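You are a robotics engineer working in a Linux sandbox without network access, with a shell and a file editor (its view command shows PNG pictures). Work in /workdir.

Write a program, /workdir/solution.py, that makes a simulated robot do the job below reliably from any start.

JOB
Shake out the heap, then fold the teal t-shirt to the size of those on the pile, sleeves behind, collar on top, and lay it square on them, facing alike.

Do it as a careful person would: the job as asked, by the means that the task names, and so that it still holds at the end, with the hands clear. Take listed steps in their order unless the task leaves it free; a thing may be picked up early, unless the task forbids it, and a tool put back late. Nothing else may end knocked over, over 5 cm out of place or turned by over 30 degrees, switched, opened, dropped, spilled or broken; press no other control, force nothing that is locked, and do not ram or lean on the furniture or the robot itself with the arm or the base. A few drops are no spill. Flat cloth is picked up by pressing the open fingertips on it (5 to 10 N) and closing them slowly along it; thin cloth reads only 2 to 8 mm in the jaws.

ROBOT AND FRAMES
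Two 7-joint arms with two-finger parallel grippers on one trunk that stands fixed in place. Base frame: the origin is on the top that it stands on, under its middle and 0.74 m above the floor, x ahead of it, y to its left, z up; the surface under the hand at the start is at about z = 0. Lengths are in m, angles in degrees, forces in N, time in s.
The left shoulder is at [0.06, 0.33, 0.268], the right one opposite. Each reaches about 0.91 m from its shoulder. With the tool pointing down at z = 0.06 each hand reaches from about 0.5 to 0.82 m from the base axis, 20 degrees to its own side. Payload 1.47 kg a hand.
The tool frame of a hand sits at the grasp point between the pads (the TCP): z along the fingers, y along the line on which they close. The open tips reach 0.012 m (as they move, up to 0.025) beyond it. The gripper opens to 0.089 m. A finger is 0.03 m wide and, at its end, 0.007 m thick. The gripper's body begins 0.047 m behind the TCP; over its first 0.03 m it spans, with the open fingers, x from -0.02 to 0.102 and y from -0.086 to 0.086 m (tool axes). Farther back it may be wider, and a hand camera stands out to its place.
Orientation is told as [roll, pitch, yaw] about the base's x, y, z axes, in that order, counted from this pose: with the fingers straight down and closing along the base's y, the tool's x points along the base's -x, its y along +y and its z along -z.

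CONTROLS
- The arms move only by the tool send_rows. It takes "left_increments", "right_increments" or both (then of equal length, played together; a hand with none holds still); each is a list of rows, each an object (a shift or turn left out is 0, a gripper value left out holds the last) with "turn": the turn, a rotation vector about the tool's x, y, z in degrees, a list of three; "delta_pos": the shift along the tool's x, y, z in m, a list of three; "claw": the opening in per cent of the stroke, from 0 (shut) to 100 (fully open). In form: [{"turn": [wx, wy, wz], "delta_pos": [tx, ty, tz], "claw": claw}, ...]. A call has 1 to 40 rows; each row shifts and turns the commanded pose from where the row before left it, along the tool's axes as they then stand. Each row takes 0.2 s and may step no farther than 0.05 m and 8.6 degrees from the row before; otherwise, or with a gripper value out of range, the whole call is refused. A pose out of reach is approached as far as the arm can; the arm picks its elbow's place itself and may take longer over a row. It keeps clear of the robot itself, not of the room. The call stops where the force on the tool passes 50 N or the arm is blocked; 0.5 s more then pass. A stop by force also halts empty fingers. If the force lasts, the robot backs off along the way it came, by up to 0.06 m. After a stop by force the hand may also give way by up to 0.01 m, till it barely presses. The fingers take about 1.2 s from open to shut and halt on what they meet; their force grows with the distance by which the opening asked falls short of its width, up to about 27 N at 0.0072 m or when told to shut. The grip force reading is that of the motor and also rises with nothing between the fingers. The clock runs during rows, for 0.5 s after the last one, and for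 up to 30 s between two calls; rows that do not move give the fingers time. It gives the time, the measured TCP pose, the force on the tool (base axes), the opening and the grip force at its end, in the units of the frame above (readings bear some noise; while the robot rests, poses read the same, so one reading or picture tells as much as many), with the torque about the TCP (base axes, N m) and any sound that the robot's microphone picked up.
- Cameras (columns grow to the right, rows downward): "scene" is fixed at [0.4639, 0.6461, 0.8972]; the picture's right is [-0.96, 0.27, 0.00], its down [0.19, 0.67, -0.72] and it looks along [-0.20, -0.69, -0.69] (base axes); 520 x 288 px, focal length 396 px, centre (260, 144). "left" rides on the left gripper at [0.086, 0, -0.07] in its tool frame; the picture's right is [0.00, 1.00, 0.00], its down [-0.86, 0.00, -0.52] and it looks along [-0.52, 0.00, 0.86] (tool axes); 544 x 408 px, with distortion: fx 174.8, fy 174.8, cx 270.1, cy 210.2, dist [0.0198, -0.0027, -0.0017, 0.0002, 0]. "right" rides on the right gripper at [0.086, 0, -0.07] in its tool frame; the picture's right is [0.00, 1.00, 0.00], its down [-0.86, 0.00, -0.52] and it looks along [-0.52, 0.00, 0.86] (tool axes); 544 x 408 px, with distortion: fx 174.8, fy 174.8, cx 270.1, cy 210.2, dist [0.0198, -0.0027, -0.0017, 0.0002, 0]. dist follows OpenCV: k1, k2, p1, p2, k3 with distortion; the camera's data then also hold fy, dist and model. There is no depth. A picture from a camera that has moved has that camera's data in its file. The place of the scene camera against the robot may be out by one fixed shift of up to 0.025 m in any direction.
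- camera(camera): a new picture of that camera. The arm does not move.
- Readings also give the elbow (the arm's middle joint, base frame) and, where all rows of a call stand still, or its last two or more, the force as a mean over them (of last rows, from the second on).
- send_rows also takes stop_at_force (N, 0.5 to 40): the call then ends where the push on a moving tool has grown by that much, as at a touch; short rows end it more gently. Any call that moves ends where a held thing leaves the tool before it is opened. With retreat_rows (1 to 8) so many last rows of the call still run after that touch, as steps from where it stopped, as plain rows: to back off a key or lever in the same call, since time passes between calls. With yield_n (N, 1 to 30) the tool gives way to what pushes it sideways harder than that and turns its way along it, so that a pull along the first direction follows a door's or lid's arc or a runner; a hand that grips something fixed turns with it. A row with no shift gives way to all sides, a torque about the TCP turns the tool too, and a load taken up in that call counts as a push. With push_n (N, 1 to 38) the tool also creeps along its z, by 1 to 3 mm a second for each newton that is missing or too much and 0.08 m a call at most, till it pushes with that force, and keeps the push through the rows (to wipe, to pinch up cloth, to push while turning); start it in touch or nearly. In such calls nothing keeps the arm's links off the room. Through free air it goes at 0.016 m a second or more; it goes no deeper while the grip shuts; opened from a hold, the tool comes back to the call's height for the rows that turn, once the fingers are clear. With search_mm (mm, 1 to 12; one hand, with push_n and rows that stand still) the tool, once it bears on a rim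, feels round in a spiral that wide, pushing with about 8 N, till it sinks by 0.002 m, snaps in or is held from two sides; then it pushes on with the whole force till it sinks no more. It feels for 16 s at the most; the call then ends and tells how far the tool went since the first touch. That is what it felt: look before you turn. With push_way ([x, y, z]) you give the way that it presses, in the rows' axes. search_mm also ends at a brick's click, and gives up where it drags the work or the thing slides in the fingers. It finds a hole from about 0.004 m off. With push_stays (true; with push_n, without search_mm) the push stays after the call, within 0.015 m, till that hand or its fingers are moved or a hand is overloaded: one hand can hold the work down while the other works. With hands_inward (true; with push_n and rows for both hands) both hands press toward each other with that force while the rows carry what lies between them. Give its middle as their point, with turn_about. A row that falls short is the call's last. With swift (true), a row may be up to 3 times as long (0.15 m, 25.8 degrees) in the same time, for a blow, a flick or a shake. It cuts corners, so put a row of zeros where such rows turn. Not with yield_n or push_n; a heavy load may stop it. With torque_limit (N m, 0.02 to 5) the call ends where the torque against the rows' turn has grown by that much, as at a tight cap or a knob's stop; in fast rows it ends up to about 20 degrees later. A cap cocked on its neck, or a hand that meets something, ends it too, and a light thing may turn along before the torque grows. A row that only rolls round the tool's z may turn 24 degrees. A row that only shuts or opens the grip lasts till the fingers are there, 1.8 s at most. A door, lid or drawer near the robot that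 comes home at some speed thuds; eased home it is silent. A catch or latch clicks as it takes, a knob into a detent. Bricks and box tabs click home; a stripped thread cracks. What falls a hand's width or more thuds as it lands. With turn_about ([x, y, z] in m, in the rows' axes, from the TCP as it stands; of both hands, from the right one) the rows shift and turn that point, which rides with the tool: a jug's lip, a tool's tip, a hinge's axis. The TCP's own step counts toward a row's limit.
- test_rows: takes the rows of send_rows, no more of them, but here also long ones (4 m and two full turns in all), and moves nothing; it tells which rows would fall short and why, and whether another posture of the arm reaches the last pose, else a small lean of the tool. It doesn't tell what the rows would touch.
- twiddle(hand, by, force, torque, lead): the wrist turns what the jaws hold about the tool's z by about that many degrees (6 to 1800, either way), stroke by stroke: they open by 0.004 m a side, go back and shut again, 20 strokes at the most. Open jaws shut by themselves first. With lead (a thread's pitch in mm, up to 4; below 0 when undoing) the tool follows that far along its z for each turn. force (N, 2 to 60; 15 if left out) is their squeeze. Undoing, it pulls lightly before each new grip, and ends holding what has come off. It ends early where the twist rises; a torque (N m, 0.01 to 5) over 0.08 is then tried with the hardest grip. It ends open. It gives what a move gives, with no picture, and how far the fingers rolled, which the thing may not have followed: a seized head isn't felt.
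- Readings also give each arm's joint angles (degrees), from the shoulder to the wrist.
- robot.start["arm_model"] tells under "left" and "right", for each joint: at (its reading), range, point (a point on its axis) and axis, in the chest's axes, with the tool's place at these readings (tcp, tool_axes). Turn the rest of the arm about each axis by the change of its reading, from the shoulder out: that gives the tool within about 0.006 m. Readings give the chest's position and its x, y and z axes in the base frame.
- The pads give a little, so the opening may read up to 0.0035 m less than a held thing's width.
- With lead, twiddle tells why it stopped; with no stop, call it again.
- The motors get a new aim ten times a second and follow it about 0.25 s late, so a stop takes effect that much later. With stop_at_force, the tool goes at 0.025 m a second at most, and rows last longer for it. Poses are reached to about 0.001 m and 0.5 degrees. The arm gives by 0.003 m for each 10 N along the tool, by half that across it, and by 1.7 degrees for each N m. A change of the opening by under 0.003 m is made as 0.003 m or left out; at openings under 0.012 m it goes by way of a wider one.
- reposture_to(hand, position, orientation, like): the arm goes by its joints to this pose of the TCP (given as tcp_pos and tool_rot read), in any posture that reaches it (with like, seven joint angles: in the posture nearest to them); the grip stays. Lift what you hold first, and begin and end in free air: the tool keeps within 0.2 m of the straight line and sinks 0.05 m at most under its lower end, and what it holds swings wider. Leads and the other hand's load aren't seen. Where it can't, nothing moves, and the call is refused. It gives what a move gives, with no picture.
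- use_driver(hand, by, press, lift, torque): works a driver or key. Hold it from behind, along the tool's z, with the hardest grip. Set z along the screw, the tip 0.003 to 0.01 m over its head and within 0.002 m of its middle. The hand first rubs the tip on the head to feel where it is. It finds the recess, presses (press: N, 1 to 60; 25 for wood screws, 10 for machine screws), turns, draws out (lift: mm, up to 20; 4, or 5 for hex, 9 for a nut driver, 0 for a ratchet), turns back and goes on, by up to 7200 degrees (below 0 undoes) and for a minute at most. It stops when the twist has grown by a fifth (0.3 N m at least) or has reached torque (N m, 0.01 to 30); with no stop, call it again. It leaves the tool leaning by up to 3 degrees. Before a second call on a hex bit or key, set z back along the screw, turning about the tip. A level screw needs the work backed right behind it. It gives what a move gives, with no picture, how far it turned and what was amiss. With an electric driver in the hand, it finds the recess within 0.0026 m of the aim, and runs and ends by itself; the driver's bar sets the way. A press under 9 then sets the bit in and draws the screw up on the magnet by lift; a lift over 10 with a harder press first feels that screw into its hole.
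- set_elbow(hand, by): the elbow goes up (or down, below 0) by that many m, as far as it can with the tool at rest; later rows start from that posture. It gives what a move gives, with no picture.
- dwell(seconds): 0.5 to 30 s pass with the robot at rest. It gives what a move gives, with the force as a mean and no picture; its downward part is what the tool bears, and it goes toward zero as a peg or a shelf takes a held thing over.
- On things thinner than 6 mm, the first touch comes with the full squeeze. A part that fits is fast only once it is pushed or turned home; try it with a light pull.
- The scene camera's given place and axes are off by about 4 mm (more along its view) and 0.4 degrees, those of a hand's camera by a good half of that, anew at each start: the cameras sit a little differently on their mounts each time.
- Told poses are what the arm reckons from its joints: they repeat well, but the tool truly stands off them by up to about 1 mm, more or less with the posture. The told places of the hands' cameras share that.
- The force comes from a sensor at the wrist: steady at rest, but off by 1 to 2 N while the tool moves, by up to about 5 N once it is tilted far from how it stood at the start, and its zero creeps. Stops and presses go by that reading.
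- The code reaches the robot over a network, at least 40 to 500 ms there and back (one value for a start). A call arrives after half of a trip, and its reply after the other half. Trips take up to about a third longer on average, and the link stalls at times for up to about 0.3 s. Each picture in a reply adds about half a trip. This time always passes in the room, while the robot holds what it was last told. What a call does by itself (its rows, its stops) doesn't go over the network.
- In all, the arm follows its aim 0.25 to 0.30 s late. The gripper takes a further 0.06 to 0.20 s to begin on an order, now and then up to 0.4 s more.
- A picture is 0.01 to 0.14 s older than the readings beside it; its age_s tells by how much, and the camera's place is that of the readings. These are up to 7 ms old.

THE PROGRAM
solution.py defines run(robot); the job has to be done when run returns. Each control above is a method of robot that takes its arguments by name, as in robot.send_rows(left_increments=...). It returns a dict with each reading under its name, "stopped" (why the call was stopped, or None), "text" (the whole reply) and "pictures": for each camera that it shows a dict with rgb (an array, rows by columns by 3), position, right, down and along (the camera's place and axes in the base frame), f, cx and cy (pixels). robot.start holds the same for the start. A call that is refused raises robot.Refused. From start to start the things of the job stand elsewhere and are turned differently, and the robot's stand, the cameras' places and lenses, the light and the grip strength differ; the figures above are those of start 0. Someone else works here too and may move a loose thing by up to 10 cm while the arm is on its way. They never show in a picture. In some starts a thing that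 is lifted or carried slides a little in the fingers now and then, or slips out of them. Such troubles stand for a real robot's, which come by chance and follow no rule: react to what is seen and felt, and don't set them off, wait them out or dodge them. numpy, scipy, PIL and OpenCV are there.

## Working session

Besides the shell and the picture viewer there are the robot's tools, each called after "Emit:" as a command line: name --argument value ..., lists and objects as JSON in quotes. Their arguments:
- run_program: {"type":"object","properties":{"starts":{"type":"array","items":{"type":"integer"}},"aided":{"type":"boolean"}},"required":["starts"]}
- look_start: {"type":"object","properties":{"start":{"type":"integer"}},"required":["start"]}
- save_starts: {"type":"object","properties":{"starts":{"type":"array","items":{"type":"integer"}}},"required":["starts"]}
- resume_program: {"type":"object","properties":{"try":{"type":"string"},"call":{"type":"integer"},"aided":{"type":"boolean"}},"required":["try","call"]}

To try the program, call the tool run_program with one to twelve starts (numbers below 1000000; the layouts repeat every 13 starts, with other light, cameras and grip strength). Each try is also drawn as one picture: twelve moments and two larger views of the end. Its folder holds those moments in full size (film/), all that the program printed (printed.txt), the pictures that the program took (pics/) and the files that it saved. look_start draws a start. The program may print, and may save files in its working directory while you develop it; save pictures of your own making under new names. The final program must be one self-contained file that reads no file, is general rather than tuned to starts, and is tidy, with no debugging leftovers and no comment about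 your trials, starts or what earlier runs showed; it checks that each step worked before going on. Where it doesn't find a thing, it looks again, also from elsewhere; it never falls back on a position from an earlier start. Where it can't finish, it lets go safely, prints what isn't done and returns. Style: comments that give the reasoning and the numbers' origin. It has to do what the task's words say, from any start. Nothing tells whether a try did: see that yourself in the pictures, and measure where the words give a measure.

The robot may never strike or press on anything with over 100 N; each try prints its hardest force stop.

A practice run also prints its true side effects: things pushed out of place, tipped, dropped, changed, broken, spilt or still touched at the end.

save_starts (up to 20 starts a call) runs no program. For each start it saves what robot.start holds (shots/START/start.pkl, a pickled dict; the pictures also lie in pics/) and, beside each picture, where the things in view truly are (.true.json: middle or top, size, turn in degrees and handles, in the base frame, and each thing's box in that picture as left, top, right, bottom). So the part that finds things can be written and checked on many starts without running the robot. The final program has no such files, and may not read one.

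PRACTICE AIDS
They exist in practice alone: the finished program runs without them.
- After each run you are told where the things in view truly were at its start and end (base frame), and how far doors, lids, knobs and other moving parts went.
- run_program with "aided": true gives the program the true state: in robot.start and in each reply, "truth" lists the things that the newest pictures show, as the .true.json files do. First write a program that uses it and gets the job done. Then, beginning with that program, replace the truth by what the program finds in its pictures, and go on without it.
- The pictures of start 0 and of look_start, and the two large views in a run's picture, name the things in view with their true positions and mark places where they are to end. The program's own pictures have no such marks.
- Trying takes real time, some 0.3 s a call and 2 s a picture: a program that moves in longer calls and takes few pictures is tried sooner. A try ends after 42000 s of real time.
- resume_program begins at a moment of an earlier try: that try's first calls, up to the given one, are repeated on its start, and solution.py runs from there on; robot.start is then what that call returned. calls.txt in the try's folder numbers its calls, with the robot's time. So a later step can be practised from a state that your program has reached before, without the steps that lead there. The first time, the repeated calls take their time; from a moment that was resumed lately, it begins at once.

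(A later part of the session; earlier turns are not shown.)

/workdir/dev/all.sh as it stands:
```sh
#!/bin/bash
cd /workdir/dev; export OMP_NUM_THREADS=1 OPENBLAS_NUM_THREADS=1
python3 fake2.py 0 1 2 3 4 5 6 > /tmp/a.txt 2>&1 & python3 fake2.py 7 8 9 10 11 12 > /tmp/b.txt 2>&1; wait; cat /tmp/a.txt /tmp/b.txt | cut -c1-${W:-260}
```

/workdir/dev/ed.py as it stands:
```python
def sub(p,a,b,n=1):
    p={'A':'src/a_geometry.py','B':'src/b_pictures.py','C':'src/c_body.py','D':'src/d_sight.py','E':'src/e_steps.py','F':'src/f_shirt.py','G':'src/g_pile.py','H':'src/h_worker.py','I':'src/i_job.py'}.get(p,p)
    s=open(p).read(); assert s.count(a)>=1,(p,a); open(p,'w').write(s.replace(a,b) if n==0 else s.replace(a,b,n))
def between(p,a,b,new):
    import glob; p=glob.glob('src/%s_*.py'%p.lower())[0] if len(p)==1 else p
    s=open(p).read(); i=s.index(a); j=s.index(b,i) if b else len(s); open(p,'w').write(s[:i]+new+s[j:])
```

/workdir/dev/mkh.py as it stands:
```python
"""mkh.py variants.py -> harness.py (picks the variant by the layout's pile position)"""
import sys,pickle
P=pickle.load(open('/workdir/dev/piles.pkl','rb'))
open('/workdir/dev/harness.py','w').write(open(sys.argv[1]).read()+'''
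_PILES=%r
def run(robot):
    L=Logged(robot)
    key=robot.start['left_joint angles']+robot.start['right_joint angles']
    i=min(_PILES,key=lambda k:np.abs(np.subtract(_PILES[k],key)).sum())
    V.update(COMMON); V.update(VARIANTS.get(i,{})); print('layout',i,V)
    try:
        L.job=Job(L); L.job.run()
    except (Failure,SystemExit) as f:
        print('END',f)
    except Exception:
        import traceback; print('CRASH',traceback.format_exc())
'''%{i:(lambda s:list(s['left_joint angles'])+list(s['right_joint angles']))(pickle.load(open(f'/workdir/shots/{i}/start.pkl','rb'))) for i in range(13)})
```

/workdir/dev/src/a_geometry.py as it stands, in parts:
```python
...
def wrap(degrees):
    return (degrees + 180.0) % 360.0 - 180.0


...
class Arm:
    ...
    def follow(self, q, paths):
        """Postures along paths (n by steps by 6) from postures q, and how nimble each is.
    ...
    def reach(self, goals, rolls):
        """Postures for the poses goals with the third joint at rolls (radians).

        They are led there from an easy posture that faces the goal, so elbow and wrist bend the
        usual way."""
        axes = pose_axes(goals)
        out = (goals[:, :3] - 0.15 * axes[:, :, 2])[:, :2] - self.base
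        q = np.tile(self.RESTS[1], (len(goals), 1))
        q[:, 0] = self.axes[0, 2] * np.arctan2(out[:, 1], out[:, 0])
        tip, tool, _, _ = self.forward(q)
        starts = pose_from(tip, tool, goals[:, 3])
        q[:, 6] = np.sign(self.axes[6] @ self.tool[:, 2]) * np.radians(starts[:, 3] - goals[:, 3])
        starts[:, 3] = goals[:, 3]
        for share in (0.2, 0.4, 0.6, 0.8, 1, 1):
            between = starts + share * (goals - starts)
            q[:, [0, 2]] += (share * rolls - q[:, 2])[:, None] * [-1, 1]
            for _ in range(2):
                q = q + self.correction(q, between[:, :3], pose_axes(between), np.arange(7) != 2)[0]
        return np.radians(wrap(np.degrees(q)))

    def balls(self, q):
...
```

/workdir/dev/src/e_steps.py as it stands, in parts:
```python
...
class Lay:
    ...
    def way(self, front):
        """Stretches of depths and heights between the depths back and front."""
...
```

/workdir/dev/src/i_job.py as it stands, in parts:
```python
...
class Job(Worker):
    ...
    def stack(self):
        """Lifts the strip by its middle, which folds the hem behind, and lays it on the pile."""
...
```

```bash
cd /workdir/dev && cat src/g_pile.py; cat dbg.py
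```

```text
# ---------------------------------------------------------------- the pile

def rectangle(points):
    """Middle, direction of the longer side, width and length of the least rectangle round points."""
    middle, (a, b), angle = cv2.minAreaRect(points.astype(np.float32))
    return np.array(middle), direction(angle + 90 * (b > a)), min(a, b) + CELL, max(a, b) + CELL


def print_place(room, shots, near):
    """Where the print is that two pictures show within 0.13 m of near, and how high."""
    spots = []
    for shot in shots:
        view = TopView(room, [shot], 0.06)
        within = ndimage.binary_fill_holes(view.teal > 0.33) & (np.linalg.norm(view.xy - near, axis=2) < 0.13)
        spot = within & ndimage.binary_erosion(view.warm > 0.55)
        if spot.sum() * CELL ** 2 < 3e-4:
            raise Failure("the print of the top shirt on the pile was not seen")
        spots.append(above(view.xy[spot].mean(0), 0.06))
    return crossing([picture["position"] for picture, _ in shots], spots)


class Pile:
    """The folded shirts on their board. The frame starts in the middle of the collar's end."""

    def __init__(self, room, shots):
        """From two pictures, the first taken from straight above, where no side of it shows."""
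        view, mask = self.patch(room, shots[0], 0.04)
        self.print = print_place(room, shots, view.xy[mask].mean(0))
        self.top = self.print[2]
        # The top shirt is widest about half its thickness below its top.
        view, mask = self.patch(room, shots[0], self.top - 0.012)
        self.middle, along, self.width, self.length = rectangle(view.xy[mask])
        whole = view.seen[ndimage.binary_dilation(mask, iterations=2) & ~mask].mean() > 0.93
        if not (whole and 0.015 < self.top < 0.15 and mask.sum() * CELL ** 2 > 0.85 * self.width * self.length):
            note("bad pile", view=view, whole=whole, top=self.top, w=self.width, l=self.length, a=mask.sum() * CELL ** 2)
            raise Failure("the pile was not seen whole")
        # The print lies on the chest, beyond the middle as seen from the collar.
        down = along * np.sign((self.print[:2] - self.middle) @ along)
        self.frame = Frame(self.middle - down * self.length / 2, down)

    @staticmethod
    def patch(room, shot, height):
        view = TopView(room, [shot], height)
        on_wood = [mask for mask, wood in view.cloth_parts() if wood > 0.2]
        if not on_wood:
            raise Failure("the pile was not found")
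        return view, on_wood[0]

    def outside(self, points):
        """How far points lie outside it, seen from above."""
        beyond = np.abs(self.frame.local(points[..., :2]) - [0, self.length / 2]) - [self.width / 2, self.length / 2]
        return np.linalg.norm(np.maximum(beyond, 0), axis=-1)

    def distance(self, points):
        return np.hypot(self.outside(points), np.maximum(points[..., 2] - self.top, 0))

    def corners(self):
        return self.frame.at(np.array([-1, 1, 1, -1]) * self.width / 2, np.array([0, 0, 1, 1]) * self.length)


def best_loop(score, stiffness):
    """One column of score for each row, round a ring of rows, with the highest sum; each column
    of difference between neighbours costs stiffness."""
    rows, columns = score.shape
    jumps = stiffness * np.abs(np.subtract.outer(range(columns), range(columns)))
    total, before = np.zeros(columns), []
    # Of two rounds the middle one is taken, where the free ends do not matter.
    for row in np.tile(score, (2, 1)):
        before.append((total - jumps).argmax(1))
        total = (total - jumps).max(1) + row
    path = [total.argmax()]
    for step in before[:0:-1]:
        path.insert(0, step[path[0]])
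    return np.roll(path[rows // 2:][:rows], rows // 2)


class Packet:
    """The folded shirt as it lies on the pile, from two pictures as for the pile itself.

    Its frame starts in its middle; turn and shift are what it lies off the pile by."""

    def __init__(self, room, shots):
        pile = self.pile = room.pile
        kite = print_place(room, shots, pile.middle)
        if kite[2] < pile.top + 0.012:
            raise Failure("the shirt does not cover the pile")
        rim = self.rim = self.trace(shots[0][0], kite[:2] - (OUTLINE.PRINT - pile.length / 2) * pile.frame.down)
        # Four times an edge's direction is the same for all edges of a rectangle.
        chords = (np.roll(rim, 8, 0) - rim) @ [1, 1j]
        self.turn = wrap(np.angle(np.sum(chords ** 4 / np.abs(chords) ** 3), True) - 4 * heading(pile.frame.down)) / 4
        axes = Frame(pile.middle, direction(heading(pile.frame.down) + self.turn))
        low, high = axes.local(rim).min(0), axes.local(rim).max(0)
        self.size, self.frame = high - low, Frame(axes.at(*(low + high) / 2), axes.down)
        self.shift = self.frame.origin - pile.middle
        self.view = TopView(room, shots[:1], kite[2] - 0.01)
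        self.collar = collar_place(self.view, Frame(self.frame.at(0, -self.size[1] / 2), axes.down))

    def trace(self, picture, middle):
        """Points round its rim, which shows against the board by its colour, and against the
        shirt below by a step in brightness."""
        pile, eye, height = self.pile, picture["position"], self.pile.top + 0.024
        ways = direction(np.arange(0, 360, 3)).T
        # The search runs from 0.04 m within a rounded rectangle of the pile's size to 0.07 m outside it.
        expected = 0.5 / np.linalg.norm(pile.frame.local(pile.frame.origin + ways) / [pile.width, pile.length], 6, axis=1)
        xy = middle + (expected[:, None] + np.arange(-0.04, 0.07, 0.001))[..., None] * ways[:, None]
        rgb, _ = sample(picture, picture["rgb"], np.dstack([xy, np.full(xy.shape[:2], height)]))
        teal = np.cumsum(tealness(rgb)[:, ::-1] > 0.25, 1)[:, ::-1] > 0
        over_pile = pile.outside(eye[:2] + (xy - eye[:2]) * (eye[2] - pile.top + 0.012) / (eye[2] - height)) < 0.003
        light = np.log(rgb[..., 1] + np.float32(5))
        step = ndimage.correlate1d(light, [1, 0, 0, 0, -1], 1)
        # The shirt below is mostly the darker one. An outer edge in line with the pile's may be the pile's.
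        score = np.where(np.roll(teal, -5, 1) & teal & over_pile, np.minimum(np.maximum(step, -step / 2), 0.2), teal - 1.0)
        outer = teal & ~np.roll(teal, -1, 1)
        score[outer] = np.where(over_pile, 0.12, 0.3)[outer]
        return xy[np.arange(len(xy)), best_loop(score, 0.012)]

    def off_pile(self):
        """How far it lies off the pile's edges, or askew, as a share of what is allowed."""
        pile = self.pile
        local = pile.frame.local(self.rim)
        edges = np.array([local.min(0), local.max(0)]) - [[-pile.width / 2, 0], [pile.width / 2, pile.length]]
        return max(np.abs(edges).max() / 0.025, abs(self.turn) / 10)

    def wrinkles(self):
        """The area of its top, print and collar aside, where the brightness steps by 2 per cent a millimetre."""
        view = self.view
        top = cv2.fillPoly(np.zeros(view.seen.shape, np.uint8), [np.rint(view.cell(self.rim)[:, ::-1]).astype(np.int32)], 1) > 0
        plain = ndimage.binary_erosion(top, iterations=8) & ndimage.binary_erosion(view.teal > 0.8 * np.median(view.teal[top]), iterations=4)
        if self.collar is not None:
            plain &= np.linalg.norm(self.frame.local(view.xy) + [0, self.size[1] / 2] - self.collar, axis=2) > 0.07
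        slope = ndimage.gaussian_gradient_magnitude(np.log(view.rgb[..., 1] + np.float32(5)), 1.0) / CELL
        return np.sum(plain & (slope > 20)) * CELL ** 2

    def faults(self):
        """Its faults of shape, each as a share of what is allowed."""
        x, y = self.frame.local(self.rim).T
        edges = [(x, np.abs(y) < 0.085), (-x, np.abs(y) < 0.085), (y, np.abs(x) < 0.065)]
        return dict(size=np.abs(self.size - [self.pile.width, self.pile.length]).max() / 0.025,
                    sticking_out=max(out.max() - np.median(out[along & (out > 0)]) for out, along in edges) / 0.015,
                    # The pile's shirts fill 0.92 of their rectangle.
                    roundness=(0.92 - cv2.contourArea(self.rim.astype(np.float32)) / self.size.prod()) / 0.1,
                    collar=2 if self.collar is None else abs(self.collar[0]) / 0.025,
                    wrinkles=self.wrinkles() / 8e-4)


# ======== development logging (not part of the final program)
import time as _time, pickle as _pickle
from PIL import Image as _Image
_T0=_time.time()
_LOG=[None]; _R=[None]
def print(*a):
    if _LOG[0] is None: _LOG[0]=open('log.txt','w')
    _LOG[0].write(' '.join(str(x) for x in a)+'\n'); _LOG[0].flush()
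class Logged:
    def __init__(s,robot):
        s.r=robot; s.start=robot.start; s.Refused=robot.Refused; s.n=0; s.truth=robot.start.get('truth'); s.clock=0; _R[0]=s; s.job=None
    def __getattr__(s,name):
        f=getattr(s.r,name)
        def call(**kw):
            if _time.time()-_T0>V.get('limit',1e9)+(900 if s.job and getattr(s.job,'to_hem',None) is not None else 0): raise SystemExit('time limit')
            try: r=f(**kw)
            except s.Refused as e: print('REFUSED',name,str(e)[:150]); raise
            s.n+=1
            if r.get('truth'): s.truth=r['truth']
            if name=='camera': return r
            s.clock=r.get('clock')
            line=f"[{s.n}] t={r.get('clock')} real={_time.time()-_T0:.0f}"+(' repost' if name=='reposture_to' else '')
            for h in HANDS:
                if h+'_increments' in kw or kw.get('hand')==h:
                    line+=f" | {h[0].upper()} {_tab(r[h+'_tcp_pos'])} F{r[h+'_wrist_force']} g{r[h+'_finger_gap']*1000:.1f}"
            if r.get('stopped'): line+=' STOP '+r['stopped'][:110]
            for k in r:
                if 'joints allow' not in k and 'hardest' not in k and 'stops so' not in k and not k.startswith(('left_','right_','chest','stopped')) and k not in('text','pictures','clock','truth','arm_model'): line+=' ## %s: %s'%(k[:50],str(r[k])[:70])
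            print(line)
            with open('state.txt','a') as fh: fh.write(repr({'n':s.n,'kw':kw,**{k:v for k,v in r.items() if k not in('text','pictures')}})+'\n')
            return r
        return call
    def shirt(s):
        for t in s.truth or []:
            if t['name']=='teal t-shirt': return t
def _tab(p):
    j=_R[0].job
    return '(%.3f %.3f %.3f)'%((j.room.depth(p),j.room.run(p),p[2]) if j else tuple(p))
_NV=[0]
def _fmt(v):
    if type(v).__name__=='traceback':
        import traceback; return '/'.join('%s:%d'%(f.name,f.lineno) for f in traceback.extract_tb(v)[1:])
    if isinstance(v,(float,np.floating)): return '%.3f'%v
    if isinstance(v,Pile): return 'mid %s w%.3f l%.3f top%.3f yaw%.1f'%(v.middle.round(3),v.width,v.length,v.top,heading(-v.frame.down)-90)
    if isinstance(v,Frame): return _tab([*v.origin,0])+' %.1f'%wrap(heading(v.down)-_R[0].job.room.angle)
    if isinstance(v,Match): return _fmt(v.frame)+' side%d s%.2f '%(v.side,v.score)+' '.join('%.2f'%x for x in v.parts.values())
    if isinstance(v,Cloth): return 'A%.3f print%d'%(v.area,v.print is not None)
    if isinstance(v,dict) and ('collar',1) in v: return ' '.join('%s %.2f %.2f'%(k[:4],v[k,-1],v[k,1]) for k in('collar','shoulder','sleeve','side','hem'))
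    return str(v)
def note(tag,view=None,photos=False,**more):
    robot=_R[0]; t=robot.shirt()
    line='    '+tag+' '+' '.join(f'{k}={_fmt(v)}' for k,v in more.items())
    if tag=='plan': line+=' cpu %.0f'%_time.process_time()
    if t and (not more or view): line+=' | h '+' '.join(_tab(c) for c in t['own_corners'])+' n '+_tab(t['neck'])+f" open {t['lies_open']} top {t['top_z']}"
    if view is not None or (photos and V.get('photos')):
        _NV[0]+=1; name=f"v{_NV[0]:02d}_{tag.replace(' ','_')}"; line+=' -> '+name
    print(line)
    if view is not None:
        im=view.rgb.copy(); pt=lambda m:tuple(int(round(x)) for x in view.cell(np.asarray(m)[:2])[::-1])
        if t:
            for k,c in enumerate(t['own_corners']+[t['neck']]): cv2.putText(im,'hhssn'[k],np.add(pt(c),(-3,3)),0,0.35,(255,255,0),1)
        _Image.fromarray(im).save(name+'.png')
        _pickle.dump({'shots':view.shots,'corner':view.room.corner,'angle':view.room.angle,'truth':t,'all':robot.truth},open(name+'.pkl','wb'))
    elif photos and V.get('photos'):
        ims=[robot.camera(camera=c)['pictures'][c]['rgb'] for c in ('left','right','scene')]
        _Image.fromarray(np.hstack([np.pad(i,[(0,408-min(408,i.shape[0])),(0,0),(0,0)])[:408] for i in ims])).save(name+'.jpg',quality=92)
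```

```bash
cd /workdir/dev && mkdir -p old/c15 && cp src/*.py old/c15/ && python3 - <<'E'
from ed import *
sub('A','''        return np.radians(wrap(np.degrees(q)))
''','''        # Where a goal cannot be reached with that roll, the roll gives way.
        return np.radians(wrap(np.degrees(self.follow(q, np.stack([goals, goals], 1))[0][:, -1])))
''')
sub('mkh.py','except (Failure,SystemExit)','except (Failure,Unfinished,SystemExit)')
E
time (PK=1 END=1 W=200 ./all.sh)
```

```text
0 ok t 257.8 rep 52 cpu 18 smoo:28/5 smoo:25/7 smoo:30/2 smoo:30/7 smoo:12/10 carr:2/20 carr:4/36
    packet size=[191. 229.] shift=[14. -7.] turn=6 off=0.921 faults=si0.06 st0.23 ro-0.47 co0.00 wr0.00
    packet size=[191. 229.] shift=[14. -7.] turn=6 off=0.921 faults=si0.06 st0.23 ro-0.47 co0.00 wr0.00
    packet size=[189. 228.] shift=[ 5. -3.] turn=2 off=0.244 faults=si0.16 st0.11 ro-0.59 co0.00 wr0.00
1 ok t 253.7 rep 52 cpu 17 smoo:30/1 smoo:30/3 smoo:26/5 smoo:22/4 smoo:12/5 carr:12/15 carr:11/56
    packet size=[189. 231.] shift=[  5. -15.] turn=6 off=0.902 faults=si0.12 st0.25 ro-0.38 co0.00 wr0.00
    packet size=[189. 231.] shift=[  5. -15.] turn=6 off=0.902 faults=si0.12 st0.25 ro-0.38 co0.00 wr0.00
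    packet size=[188. 227.] shift=[ 2. -6.] turn=2 off=0.312 faults=si0.17 st0.12 ro-0.58 co0.00 wr0.00
2 ok t 249.8 rep 44 cpu 15 smoo:30/5 smoo:25/7 smoo:30/3 smoo:23/9 smoo:12/10 carr:9/23 carr:12/27
    packet size=[191. 231.] shift=[ 10. -12.] turn=6 off=0.801 faults=si0.06 st0.24 ro-0.40 co0.00 wr0.00
    packet size=[192. 230.] shift=[ 10. -13.] turn=6 off=0.800 faults=si0.03 st0.27 ro-0.40 co0.00 wr0.00
    packet size=[188. 229.] shift=[ 4. -5.] turn=2 off=0.267 faults=si0.17 st0.11 ro-0.58 co0.00 wr0.00
3 ok t 244.0 rep 46 cpu 15 smoo:30/5 smoo:23/7 smoo:30/3 smoo:24/8 smoo:12/10 carr:14/17
    packet size=[191. 231.] shift=[  9. -13.] turn=6 off=0.839 faults=si0.09 st0.23 ro-0.36 co0.00 wr0.00
    packet size=[191. 231.] shift=[  9. -13.] turn=6 off=0.839 faults=si0.09 st0.23 ro-0.36 co0.00 wr0.00
    packet size=[187. 228.] shift=[ 4. -6.] turn=2 off=0.241 faults=si0.23 st0.07 ro-0.63 co0.00 wr0.00
4 ok t 262.5 rep 53 cpu 15 smoo:13/11 smoo:22/7 smoo:30/2 smoo:20/7 smoo:12/10 carr:2/18
    packet size=[191. 232.] shift=[  7. -13.] turn=6 off=0.824 faults=si0.08 st0.28 ro-0.33 co0.00 wr0.00
    packet size=[191. 232.] shift=[  7. -13.] turn=6 off=0.824 faults=si0.08 st0.28 ro-0.33 co0.00 wr0.00
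    packet size=[188. 228.] shift=[ 3. -4.] turn=2 off=0.230 faults=si0.20 st0.06 ro-0.63 co0.00 wr0.00
5 ok t 268.2 rep 63 cpu 24 smoo:8/7 smoo:7/11 smoo:-5/226 smoo:12/3 smoo:11/9 smoo:5/13 carr:11/9 carr:4/185
    packet size=[188. 229.] shift=[13. -9.] turn=6 off=0.854 faults=si0.13 st0.21 ro-0.42 co0.00 wr0.00
    packet size=[188. 229.] shift=[13. -9.] turn=6 off=0.854 faults=si0.13 st0.21 ro-0.42 co0.00 wr0.00
    packet size=[186. 226.] shift=[ 5. -3.] turn=2 off=0.225 faults=si0.20 st0.10 ro-0.60 co0.00 wr0.00
6 ok t 238.6 rep 42 cpu 16 smoo:30/1 smoo:30/1 smoo:30/2 smoo:30/4 smoo:12/3 carr:16/14 carr:13/19
    packet size=[191. 230.] shift=[ 11. -12.] turn=6 off=0.770 faults=si0.08 st0.25 ro-0.40 co0.00 wr0.00
    packet size=[191. 231.] shift=[ 12. -12.] turn=6 off=0.829 faults=si0.07 st0.24 ro-0.38 co0.00 wr0.00
    packet size=[188. 229.] shift=[ 5. -4.] turn=2 off=0.214 faults=si0.19 st0.10 ro-0.57 co0.00 wr0.00
7 ok t 249.1 rep 55 cpu 18 smoo:21/1 smoo:17/3 smoo:20/6 smoo:22/5 smoo:12/4 carr:21/11 carr:11/27
    packet size=[189. 230.] shift=[  5. -15.] turn=6 off=0.923 faults=si0.13 st0.22 ro-0.39 co0.00 wr0.00
    packet size=[189. 230.] shift=[  5. -15.] turn=6 off=0.923 faults=si0.13 st0.22 ro-0.39 co0.00 wr0.00
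    packet size=[186. 227.] shift=[ 2. -5.] turn=2 off=0.279 faults=si0.24 st0.09 ro-0.61 co0.00 wr0.00
8 ok t 242.8 rep 43 cpu 15 smoo:30/2 smoo:30/3 smoo:25/7 smoo:11/11 smoo:12/6 carr:21/19 carr:18/27 carr:4/38
    packet size=[191. 230.] shift=[11. -9.] turn=6 off=0.793 faults=si0.09 st0.24 ro-0.41 co0.00 wr0.00
    packet size=[191. 232.] shift=[12. -8.] turn=6 off=0.850 faults=si0.10 st0.27 ro-0.38 co0.00 wr0.00
    packet size=[189. 229.] shift=[ 4. -3.] turn=2 off=0.194 faults=si0.15 st0.13 ro-0.53 co0.00 wr0.00
9 ok t 245.7 rep 46 cpu 16 smoo:30/2 smoo:30/3 smoo:30/4 smoo:19/8 smoo:12/6 carr:17/22 carr:9/71
    packet size=[190. 230.] shift=[  6. -15.] turn=6 off=0.871 faults=si0.07 st0.23 ro-0.38 co0.00 wr0.00
    packet size=[190. 230.] shift=[  6. -15.] turn=6 off=0.871 faults=si0.07 st0.23 ro-0.38 co0.00 wr0.00
    packet size=[187. 227.] shift=[ 3. -6.] turn=2 off=0.241 faults=si0.18 st0.07 ro-0.60 co0.00 wr0.00
10 ok t 249.5 rep 47 cpu 19 smoo:30/1 smoo:30/1 smoo:30/3 smoo:28/5 smoo:12/4 carr:30/12 carr:19/20
    packet size=[190. 231.] shift=[ 12. -11.] turn=6 off=0.784 faults=si0.12 st0.21 ro-0.44 co0.00 wr0.00
    packet size=[191. 232.] shift=[ 12. -10.] turn=6 off=0.824 faults=si0.06 st0.24 ro-0.35 co0.00 wr0.00
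    packet size=[188. 229.] shift=[ 5. -4.] turn=2 off=0.234 faults=si0.18 st0.08 ro-0.61 co0.00 wr0.00
11 ok t 248.5 rep 48 cpu 15 smoo:22/8 smoo:15/9 smoo:30/3 smoo:23/9 smoo:10/13 carr:4/25
    packet size=[190. 230.] shift=[ 11. -10.] turn=6 off=0.827 faults=si0.05 st0.25 ro-0.39 co0.00 wr0.00
    packet size=[190. 232.] shift=[ 13. -10.] turn=6 off=0.901 faults=si0.10 st0.28 ro-0.33 co0.00 wr0.00
    packet size=[188. 228.] shift=[ 5. -4.] turn=2 off=0.242 faults=si0.13 st0.10 ro-0.56 co0.00 wr0.00
12 ok t 244.6 rep 44 cpu 17 smoo:30/2 smoo:30/2 smoo:30/2 smoo:28/4 smoo:12/5 carr:22/11 carr:9/19
    packet size=[189. 230.] shift=[  1. -17.] turn=6 off=0.929 faults=si0.15 st0.19 ro-0.48 co0.00 wr0.00
    packet size=[189. 230.] shift=[  1. -16.] turn=6 off=0.945 faults=si0.16 st0.18 ro-0.49 co0.00 wr0.00
    packet size=[188. 228.] shift=[ 1. -6.] turn=2 off=0.318 faults=si0.18 st0.13 ro-0.55 co0.00 wr0.00
real	2m3.450s
user	3m37.304s
sys	0m4.497s
```

```bash
cd /workdir/dev && cat fake2.py | head -120
```

```text
"""dry run of the whole job: kinematics + a paper-folding stand-in for the cloth"""
import sys,os,fake,pickle,time,glob,json,numpy as np,cv2
R=pickle.load(open('/workdir/dev/rooms.pkl','rb'))
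PILES=pickle.load(open('/workdir/dev/piles.pkl','rb'))
def dry(i,variant={},verbose=False,shift=(0,0),mirror=int(os.environ.get('M',0)),face=int(os.environ.get('FACE',1))):
    os.makedirs('/tmp/fk',exist_ok=True); os.chdir('/tmp/fk'); t0=time.process_time()
    G=fake.load(''.join(open('/workdir/dev/'+f).read() for f in ['dbg.py','why.py'])); log=[]; G['print']=lambda *a:log.append(' '.join(map(str,a)))
    G.setdefault('V',{}).update(variant); r=fake.Fake(i,G); room=G['Room'](R[i]['corner'],R[i]['angle']); P=room.place; F=G['Frame']; d=G['direction']
    c,yaw=PILES[i]; c=np.add(c,shift); pf=F(c,-d(yaw+90)); box=lambda f,w,l,y=0:f.at(np.array([-1,1,1,-1])*w/2,np.array([-1,-1,1,1])*l/2+y)
    H=np.array([p[1:] for p in G['Outline'].HALF]); full=np.vstack([H,(H*[-1,1])[::-1]])
    st={'poly':[np.array([c[:2] for c in [t for t in R[i]['T'].values() if t['name']=='teal t-shirt'][0]['corners']])],'sides':0}
    def render(p):
        im=np.full(p['rgb'].shape,150,np.uint8)
        def paint(poly,z,col):
            dense=np.concatenate([np.linspace(poly[k-1],poly[k],8) for k in range(len(poly))]); u,v,_=G['project'](p,np.column_stack([dense,np.full(len(dense),z)]))
            if ((np.column_stack([dense,np.full(len(dense),z)])-p['position'])@p['along']).min()>0.03: cv2.fillPoly(im,[np.clip(np.stack([u,v],1),-3000,3000).round().astype(np.int32)],col)
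        paint(box(pf,.224,.27),.008,(150,110,70))
        for poly in st['poly']: paint(poly,.003,(35,125,115))
        if st.get('print') is not None: paint(box(F(st['print'],[1,0]),.04,.04),.003,(240,150,30))
        for z in (.012,.025,.038): paint(box(pf,.186,.222),z,(35,125,115))
        if not st['poly']: paint(box(F(pf.origin+st['off'],d(G['heading'](pf.down)+500*st['off'])),.184,.224),.07,(40,145,130))
        paint(box(pf,.045,.045,.025),.045 if st['poly'] else .08,(240,150,30))
        return im
    r.render=render; L=G['Logged'](r); note=G['note']
    def hook(tag,**kw):
        b=L.job.body
        mid=L.job.middle_run() if L.job.room.pile else 0
        if tag=='trailed': st['poly']=[np.array([P(p[0],p[1]+mid-.39) for p in[(.14,.1),(.08,.4),(.16,.53),(.22,.4)]])]; st['n']=0; st['print']=None
        HEM=int(os.environ.get('HEM',0))
        if tag=='spread' and HEM and 'hem' not in st:
            m=mirror or (1 if i%2 else -1)
            pts=[(.37,-.15),(.37,.15),(.12,.16),(.05,.24),(.05,-.24),(.12,-.16)] if HEM==1 else [(.05,-.22*m),(.29,-.04*m),(.05,.22*m)]
            st['poly']=[np.array([P(a,mid+b) for a,b in pts])]; st['hem']=st['poly'][0][:2]
        elif tag=='spread' and HEM and st['hem'] is not None:
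            st['hem']=None; st['n']=1; f=F((b.aim['left']+b.aim['right'])[:2]/2+.4*room.ahead,d(room.angle+180+3*(mirror or 1))); st['poly']=[f.at(*full.T)]; st['print']=f.at(0,.135) if face else None
        elif tag=='spread' and HEM and st['n']==1 and not os.environ.get('ALL'): raise SystemExit('ok')
        elif tag=='spread':
            m=mirror or (1 if i%2 else -1); a,e=(b.aim[h][:2] for h in (('left','right') if m==1 else ('right','left')))
            st['n']+=1; up=face or st['n']>1; k=kw['lay']
            if st['n']==1:
                A,E=np.array([-.225*m,.11]),np.array([.14*m,.405]); f=F([0,0],[0,1]); ang=G['heading'](e-a)-G['heading'](f.at(*E)-f.at(*A)); f=F([0,0],d(90+ang)); f=F((a+e)/2-f.at(*(A+E)/2),f.down)
                pts=np.vstack([H[:11]*[m,1],(H[:7]*[-m,1])[::-1]])
            elif k=='second': f=st['f']; pts=full.copy(); pts[:,0]=np.clip(pts[:,0],-.088,.088)
            else:
                g=int(k[4:]); x=.12 if st['n']==2 else .088
                dn=-room.left*m; f=F(a-.05*dn-g*x*room.ahead,dn); pts=full.copy(); pts[:,0]=g*m*np.maximum(g*m*pts[:,0],-x)
            st['poly']=[f.at(*pts.T)]; st['f']=f; st['print']=f.at(0,.135) if up else None
        if tag=='on pile':
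            st['poly']=[]; st['print']=None; st['off']=.012
            if os.environ.get('REDO') and not st.get('redone'): st['bad']=.04; st['redone']=1
        if tag=='spread' and kw['lay']=='second' and os.environ.get('REDO') and not st.get('refolded'): st['bad']=.04; st['refolded']=1
        if tag=='nudged': st['off']/=3
        if tag=='stroked' and st.get('redone')==1: st['bad']=.045; st['redone']=2
        if tag=='fetched': st['poly']=[np.array([P(p[0],p[1]+mid-.39) for p in[(.14,.3),(.08,.4),(.16,.53),(.26,.4)]])]
        if tag=='FAILED': raise SystemExit(str(kw['why']))
        kw.pop('view',None) if tag!='bad pile' else 0; note(tag,**kw)
    G['note']=hook; G['Cloth'].hem=lambda c:st.get('hem'); G['collar_place']=lambda v,f:np.array([st.pop('bad',0),.01])
    try: L.job=G['Job'](L); L.job.run(); res='ok'
    except (G['Failure'],G['Unfinished'],SystemExit) as f: res='ok' if str(f)=='ok' else 'FAIL '+str(f)
    plans=[l.split('what=')[1].replace('margin=','').replace('cost=','').split(' cpu')[0].split() for l in log if l.startswith('    plan')]
    c=[p for p in plans if p[0]=='carrying']; plans=[p for p in plans if p[0]!='carrying' and p[1]!='look' and (p[0]=='smoothing' or not os.environ.get('END'))]+sorted(c,key=lambda p:float(p[-1]))[:3]
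    print(i,res,'t',L.clock,'rep',getattr(r,'reposts',0),'cpu',round(time.process_time()-t0),' '.join('%s:%d/%d'%((p[0] if len(p[0])>3 else p[1])[:4],float(p[-2])*1000,float(p[-1])) for p in plans),flush=True)
    print('    ',[l.split('leans=')[1].replace(' ','') for l in log if 'leans=' in l][:1]) if os.environ.get('SITE') else 0
    if os.environ.get('PK'): print('\n'.join([l for l in log if l.startswith(('    packet','    no '))][-3:]))
    if verbose: print('\n'.join(log))
    elif res!='ok': print('\n'.join([l for l in log if 'WHY' in l][-2:])[:700])
if __name__=='__main__':
    var=eval('dict(%s)'%os.environ.get('V',''))
    D={'VARIANTS':{}}
    if os.environ.get('VF'): exec(open(os.environ['VF']).read(),D)
    for i in map(int,sys.argv[1:]): dry(i,{**var,**D['VARIANTS'].get(i,{})},os.environ.get('VERB'))
```

```bash
cd /workdir/dev && python3 endt.py 017 | cut -c1-220; cat endt.py | head -30; cat sm.py
```

```text
50 top 52 open 0.25 cor [[-65, -104], [100, -91], [-65, 84], [77, 91]] hem [[-23, -101], [19, -77]] neck [22, -104] ['right',-268,0,[-30,0],[-45,0],[0,-8],[-15,0],[0,0],[-30,0],[-30,0],[-45,0],[-30,0]]
50 top 42 open 0.26 cor [[-74, -102], [114, -86], [-64, 85], [65, 104]] hem [[-30, -100], [22, -78]] neck [18, -104] ['right',-268,0,[-30,0],[-45,0],[0,-8],[-15,0],[0,0],[-30,0],[-30,0],[-45,0],[-30,0]]
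50 top 43 open 0.26 cor [[-78, -106], [112, -86], [-65, 86], [74, 97]] hem [[-33, -99], [22, -78]] neck [10, -105] ['right',-268,0,[-30,0],[-45,0],[0,-8],[-15,0],[0,0],[-30,0],[-30,0],[-45,0],[-30,0]]
50 top 43 open 0.26 cor [[-87, -106], [108, -86], [-66, 86], [71, 96]] hem [[-34, -98], [19, -78]] neck [3, -105] ['right',-268,0,[-30,0],[-45,0],[0,-8],[-15,0],[0,0],[-30,0],[-30,0],[-45,0],[-30,0]]
51 top 58 open 0.25 cor [[-80, -98], [78, -121], [-61, 96], [90, 68]] hem [[-15, -68], [31, -86]] neck [-8, -113] ['right',-55,6,[15,-6],[-15,-6],[-15,-6],[-15,-6],[-30,-6],[-45,-7],[-45,-7],[-45,-7],[-45,-7]]
51 top 42 open 0.27 cor [[-99, -95], [97, -118], [-66, 97], [91, 71]] hem [[-21, -70], [34, -85]] neck [-14, -116] ['right',-55,6,[15,-6],[-15,-6],[-15,-6],[-15,-6],[-30,-6],[-45,-7],[-45,-7],[-45,-7],[-45,-7]]
51 top 42 open 0.28 cor [[-103, -91], [101, -111], [-65, 99], [92, 73]] hem [[-26, -70], [36, -82]] neck [-11, -115] ['right',-55,6,[15,-6],[-15,-6],[-15,-6],[-15,-6],[-30,-6],[-45,-7],[-45,-7],[-45,-7],[-45,-7]]
51 top 41 open 0.28 cor [[-112, -90], [92, -112], [-75, 95], [89, 71]] hem [[-34, -71], [31, -81]] neck [-20, -113] ['right',-55,6,[15,-6],[-15,-6],[-15,-6],[-15,-6],[-30,-6],[-45,-7],[-45,-7],[-45,-7],[-45,-7]]
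53 top 66 open 0.24 cor [[-85, -67], [57, -113], [-64, 99], [83, 53]] hem [[-46, -67], [76, -96]] neck [-18, -91] ['right',-64,0,[0,0],[-15,0],[-15,0],[-15,0],[-30,0],[-30,0],[-30,0],[-15,0],[0,0]]
54 top 49 open 0.26 cor [[-61, -102], [98, -91], [-84, 83], [79, 115]] hem [[-23, -77], [19, -52]] neck [13, -101] ['right',-87,0,[0,0],[-15,0],[0,0],[-15,0],[-15,0],[-30,0],[-30,0],[-15,0],[-30,0]]
54 top 46 open 0.26 cor [[-85, -98], [92, -93], [-86, 89], [76, 111]] hem [[-38, -78], [10, -55]] neck [-1, -102] ['right',-87,0,[0,0],[-15,0],[0,0],[-15,0],[-15,0],[-30,0],[-30,0],[-15,0],[-30,0]]
54 top 43 open 0.27 cor [[-102, -94], [76, -99], [-90, 93], [76, 100]] hem [[-46, -78], [1, -55]] neck [-18, -101] ['right',-87,0,[0,0],[-15,0],[0,0],[-15,0],[-15,0],[-30,0],[-30,0],[-15,0],[-30,0]]
54 top 43 open 0.26 cor [[-102, -91], [78, -101], [-90, 92], [78, 101]] hem [[-45, -78], [2, -56]] neck [-17, -101] ['right',-87,0,[0,0],[-15,0],[0,0],[-15,0],[-15,0],[-30,0],[-30,0],[-15,0],[-30,0]]
55 top 57 open 0.24 cor [[-90, -79], [94, -100], [-67, 110], [58, 87]] hem [[-24, -71], [-7, -63]] neck [0, -101] ['right',-273,0,[-15,0],[-15,0],[-30,0],[-30,0],[-15,0],[-30,0],[-30,0],[-45,0],[-30,0]]
56 top 42 open 0.24 cor [[-81, -43], [94, -38], [-70, 139], [58, 138]] hem [[-64, -33], [0, -25]] neck [7, -30] ['right',-69,0,[0,0],[-15,0],[0,0],[0,0],[-15,-8],[-45,0],[-45,0],[-30,0],[-30,0]]
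56 top 36 open 0.25 cor [[-97, -35], [81, -36], [-71, 139], [64, 132]] hem [[-75, -28], [1, -24]] neck [-9, -35] ['right',-69,0,[0,0],[-15,0],[0,0],[0,0],[-15,-8],[-45,0],[-45,0],[-30,0],[-30,0]]
56 top 34 open 0.25 cor [[-101, -34], [66, -42], [-71, 145], [60, 137]] hem [[-80, -23], [1, -24]] neck [-28, -35] ['right',-69,0,[0,0],[-15,0],[0,0],[0,0],[-15,-8],[-45,0],[-45,0],[-30,0],[-30,0]]
56 top 37 open 0.25 cor [[-95, -34], [74, -39], [-72, 143], [60, 137]] hem [[-73, -25], [7, -24]] neck [-15, -36] ['right',-69,0,[0,0],[-15,0],[0,0],[0,0],[-15,-8],[-45,0],[-45,0],[-30,0],[-30,0]]
58 top 58 open 0.25 cor [[-85, -84], [71, -109], [-81, 90], [104, 81]] hem [[-23, -74], [16, -73]] neck [1, -94] ['right',-98,6,[15,-6],[-15,-6],[-15,-6],[-15,-6],[-30,-6],[-30,-6],[-30,-6],[-15,-6],[0,-6]]
58 top 39 open 0.27 cor [[-109, -76], [82, -112], [-80, 96], [101, 79]] hem [[-41, -79], [16, -81]] neck [-23, -97] ['right',-98,6,[15,-6],[-15,-6],[-15,-6],[-15,-6],[-30,-6],[-30,-6],[-30,-6],[-15,-6],[0,-6]]
58 top 37 open 0.27 cor [[-114, -78], [74, -116], [-81, 98], [97, 77]] hem [[-48, -79], [13, -82]] neck [-32, -103] ['right',-98,6,[15,-6],[-15,-6],[-15,-6],[-15,-6],[-30,-6],[-30,-6],[-30,-6],[-15,-6],[0,-6]]
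59 top 53 open 0.26 cor [[-82, -89], [88, -99], [-87, 86], [81, 106]] hem [[-43, -86], [19, -62]] neck [-9, -91] ['right',-60,0,[0,0],[-15,8],[-15,0],[-15,0],[-15,0],[-30,0],[-30,0],[-15,0],[0,0]]
59 top 39 open 0.27 cor [[-97, -78], [81, -99], [-89, 100], [85, 100]] hem [[-48, -90], [12, -62]] neck [-17, -99] ['right',-60,0,[0,0],[-15,8],[-15,0],[-15,0],[-15,0],[-30,0],[-30,0],[-15,0],[0,0]]
59 top 37 open 0.27 cor [[-103, -75], [75, -101], [-89, 102], [85, 100]] hem [[-48, -90], [10, -62]] neck [-22, -97] ['right',-60,0,[0,0],[-15,8],[-15,0],[-15,0],[-15,0],[-30,0],[-30,0],[-15,0],[0,0]]
59 top 37 open 0.27 cor [[-95, -75], [84, -101], [-88, 98], [88, 102]] hem [[-44, -91], [17, -62]] neck [-14, -97] ['right',-60,0,[0,0],[-15,8],[-15,0],[-15,0],[-15,0],[-30,0],[-30,0],[-15,0],[0,0]]
60 top 42 open 0.28 cor [[-62, -106], [105, -92], [-88, 95], [88, 121]] hem [[-13, -70], [46, -31]] neck [23, -110] ['right',-94,6,[15,-6],[-15,-6],[-15,-6],[-15,-6],[-15,-6],[-30,-6],[-30,-6],[0,-6],[15,-6]]
60 top 36 open 0.29 cor [[-66, -103], [112, -89], [-88, 97], [87, 122]] hem [[-15, -70], [52, -30]] neck [21, -115] ['right',-94,6,[15,-6],[-15,-6],[-15,-6],[-15,-6],[-15,-6],[-30,-6],[-30,-6],[0,-6],[15,-6]]
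60 top 36 open 0.29 cor [[-71, -101], [109, -91], [-88, 98], [89, 123]] hem [[-19, -69], [52, -31]] neck [17, -114] ['right',-94,6,[15,-6],[-15,-6],[-15,-6],[-15,-6],[-15,-6],[-30,-6],[-30,-6],[0,-6],[15,-6]]
60 top 37 open 0.29 cor [[-76, -101], [105, -90], [-90, 99], [88, 122]] hem [[-20, -70], [51, -31]] neck [14, -115] ['right',-94,6,[15,-6],[-15,-6],[-15,-6],[-15,-6],[-15,-6],[-30,-6],[-30,-6],[0,-6],[15,-6]]
"""endt.py NNN : truth of the end views in the pile's frame"""
import sys,glob,pickle,numpy as np,re
P=pickle.load(open('/workdir/dev/piles.pkl','rb'))
for f in sorted(glob.glob('/workdir/runs/%s*/v*_end.pkl'%sys.argv[1])):
    d=pickle.load(open(f,'rb')); t=d['truth']; n=int(re.search(r'start(\d+)',f)[1]); c,yaw=P[n%13]; a=np.radians(yaw+90); dn=-np.array([np.cos(a),np.sin(a)]); sd=np.array([-dn[1],dn[0]])
    L=lambda p:(np.round((np.array(p)[...,:2]-c[:2])@np.c_[sd,dn]*1000)).astype(int).tolist()
    le=[l.split('leans=')[1].replace(' ','').strip() for l in open(f.rsplit('/',1)[0]+'/log.txt') if 'leans=' in l]
    print(n,'top',round((t['top_z']-.05)*1000),'open',t['lies_open'],'cor',sorted(L(t['corners']),key=lambda p:(p[1]>0,p[0])),'hem',L(t['own_corners'][:2]),'neck',L(t['neck']),le[0])
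"""sm.py NNN : one-line story of each run"""
import sys,glob,re
for f in sorted(glob.glob('/workdir/runs/%s*/log.txt'%sys.argv[1]),key=lambda f:int(f.split('start')[1].split('/')[0])):
    o=[]; L=open(f).read().split('\n'); real=0;t=0
    for l in L:
        s=l.strip().split(' | h')[0].split(' -> ')[0]
        if s.startswith('['):
            real=re.search(r'real=(\d+)',s).group(1); t=re.search(r't=(\d+)',s).group(1)
            if 'STOP' in s and 'force on' not in s: o.append('STOP(%s)'%s.split('STOP')[1][:45])
            if '##' in s and 'hardest' not in s.split('##')[1] and 'stops so' not in s.split('##')[1]: o.append('##'+s.split('##')[1][:30])
        elif s.startswith('length'): o.append('L'+s.split('=')[1][1:4])
        elif s.startswith('match'): m=re.search(r'A0(\.\d+) print(\d).* s0(\.\d+)',s); o.append('M%s/%s%s'%(m[1],m[3],'p'*int(m[2])))
        elif s.startswith('sheet'): o.append('sh('+','.join(k[:3]+v[:3] for k,v in re.findall(r'(collar|length|hem|corner|print)=([\d.]+)',s) if float(v)>=1)+')')
        elif s.startswith('crease'): o.append('cr('+' '.join(re.findall(r'=-?0(\.\d+)',s))+')')
        elif s.startswith('stretched'): o.append('S'+s.split('=')[1][1:4])
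        elif s.startswith('spread'): o.append(s.split('=')[1].split()[0])
        elif s.startswith('flap top=True'): o.append('flap')
        elif s.startswith('measure'): o.append('[%s]'%'x'.join(re.findall(r'=0(\.\d+)',s))+'@%s'%t)
        elif s.startswith(('ridge','gathered','hang ','packet','fetched')): o.append(s.upper())
        elif s.startswith(('MISSED','FAILED','END','CRASH','REFUSED','no pile')): o.append(s.replace('why=the ','')[:60])
    print(f.split('/')[-2][9:],'t',t,'real',real,':',' '.join(o))
```

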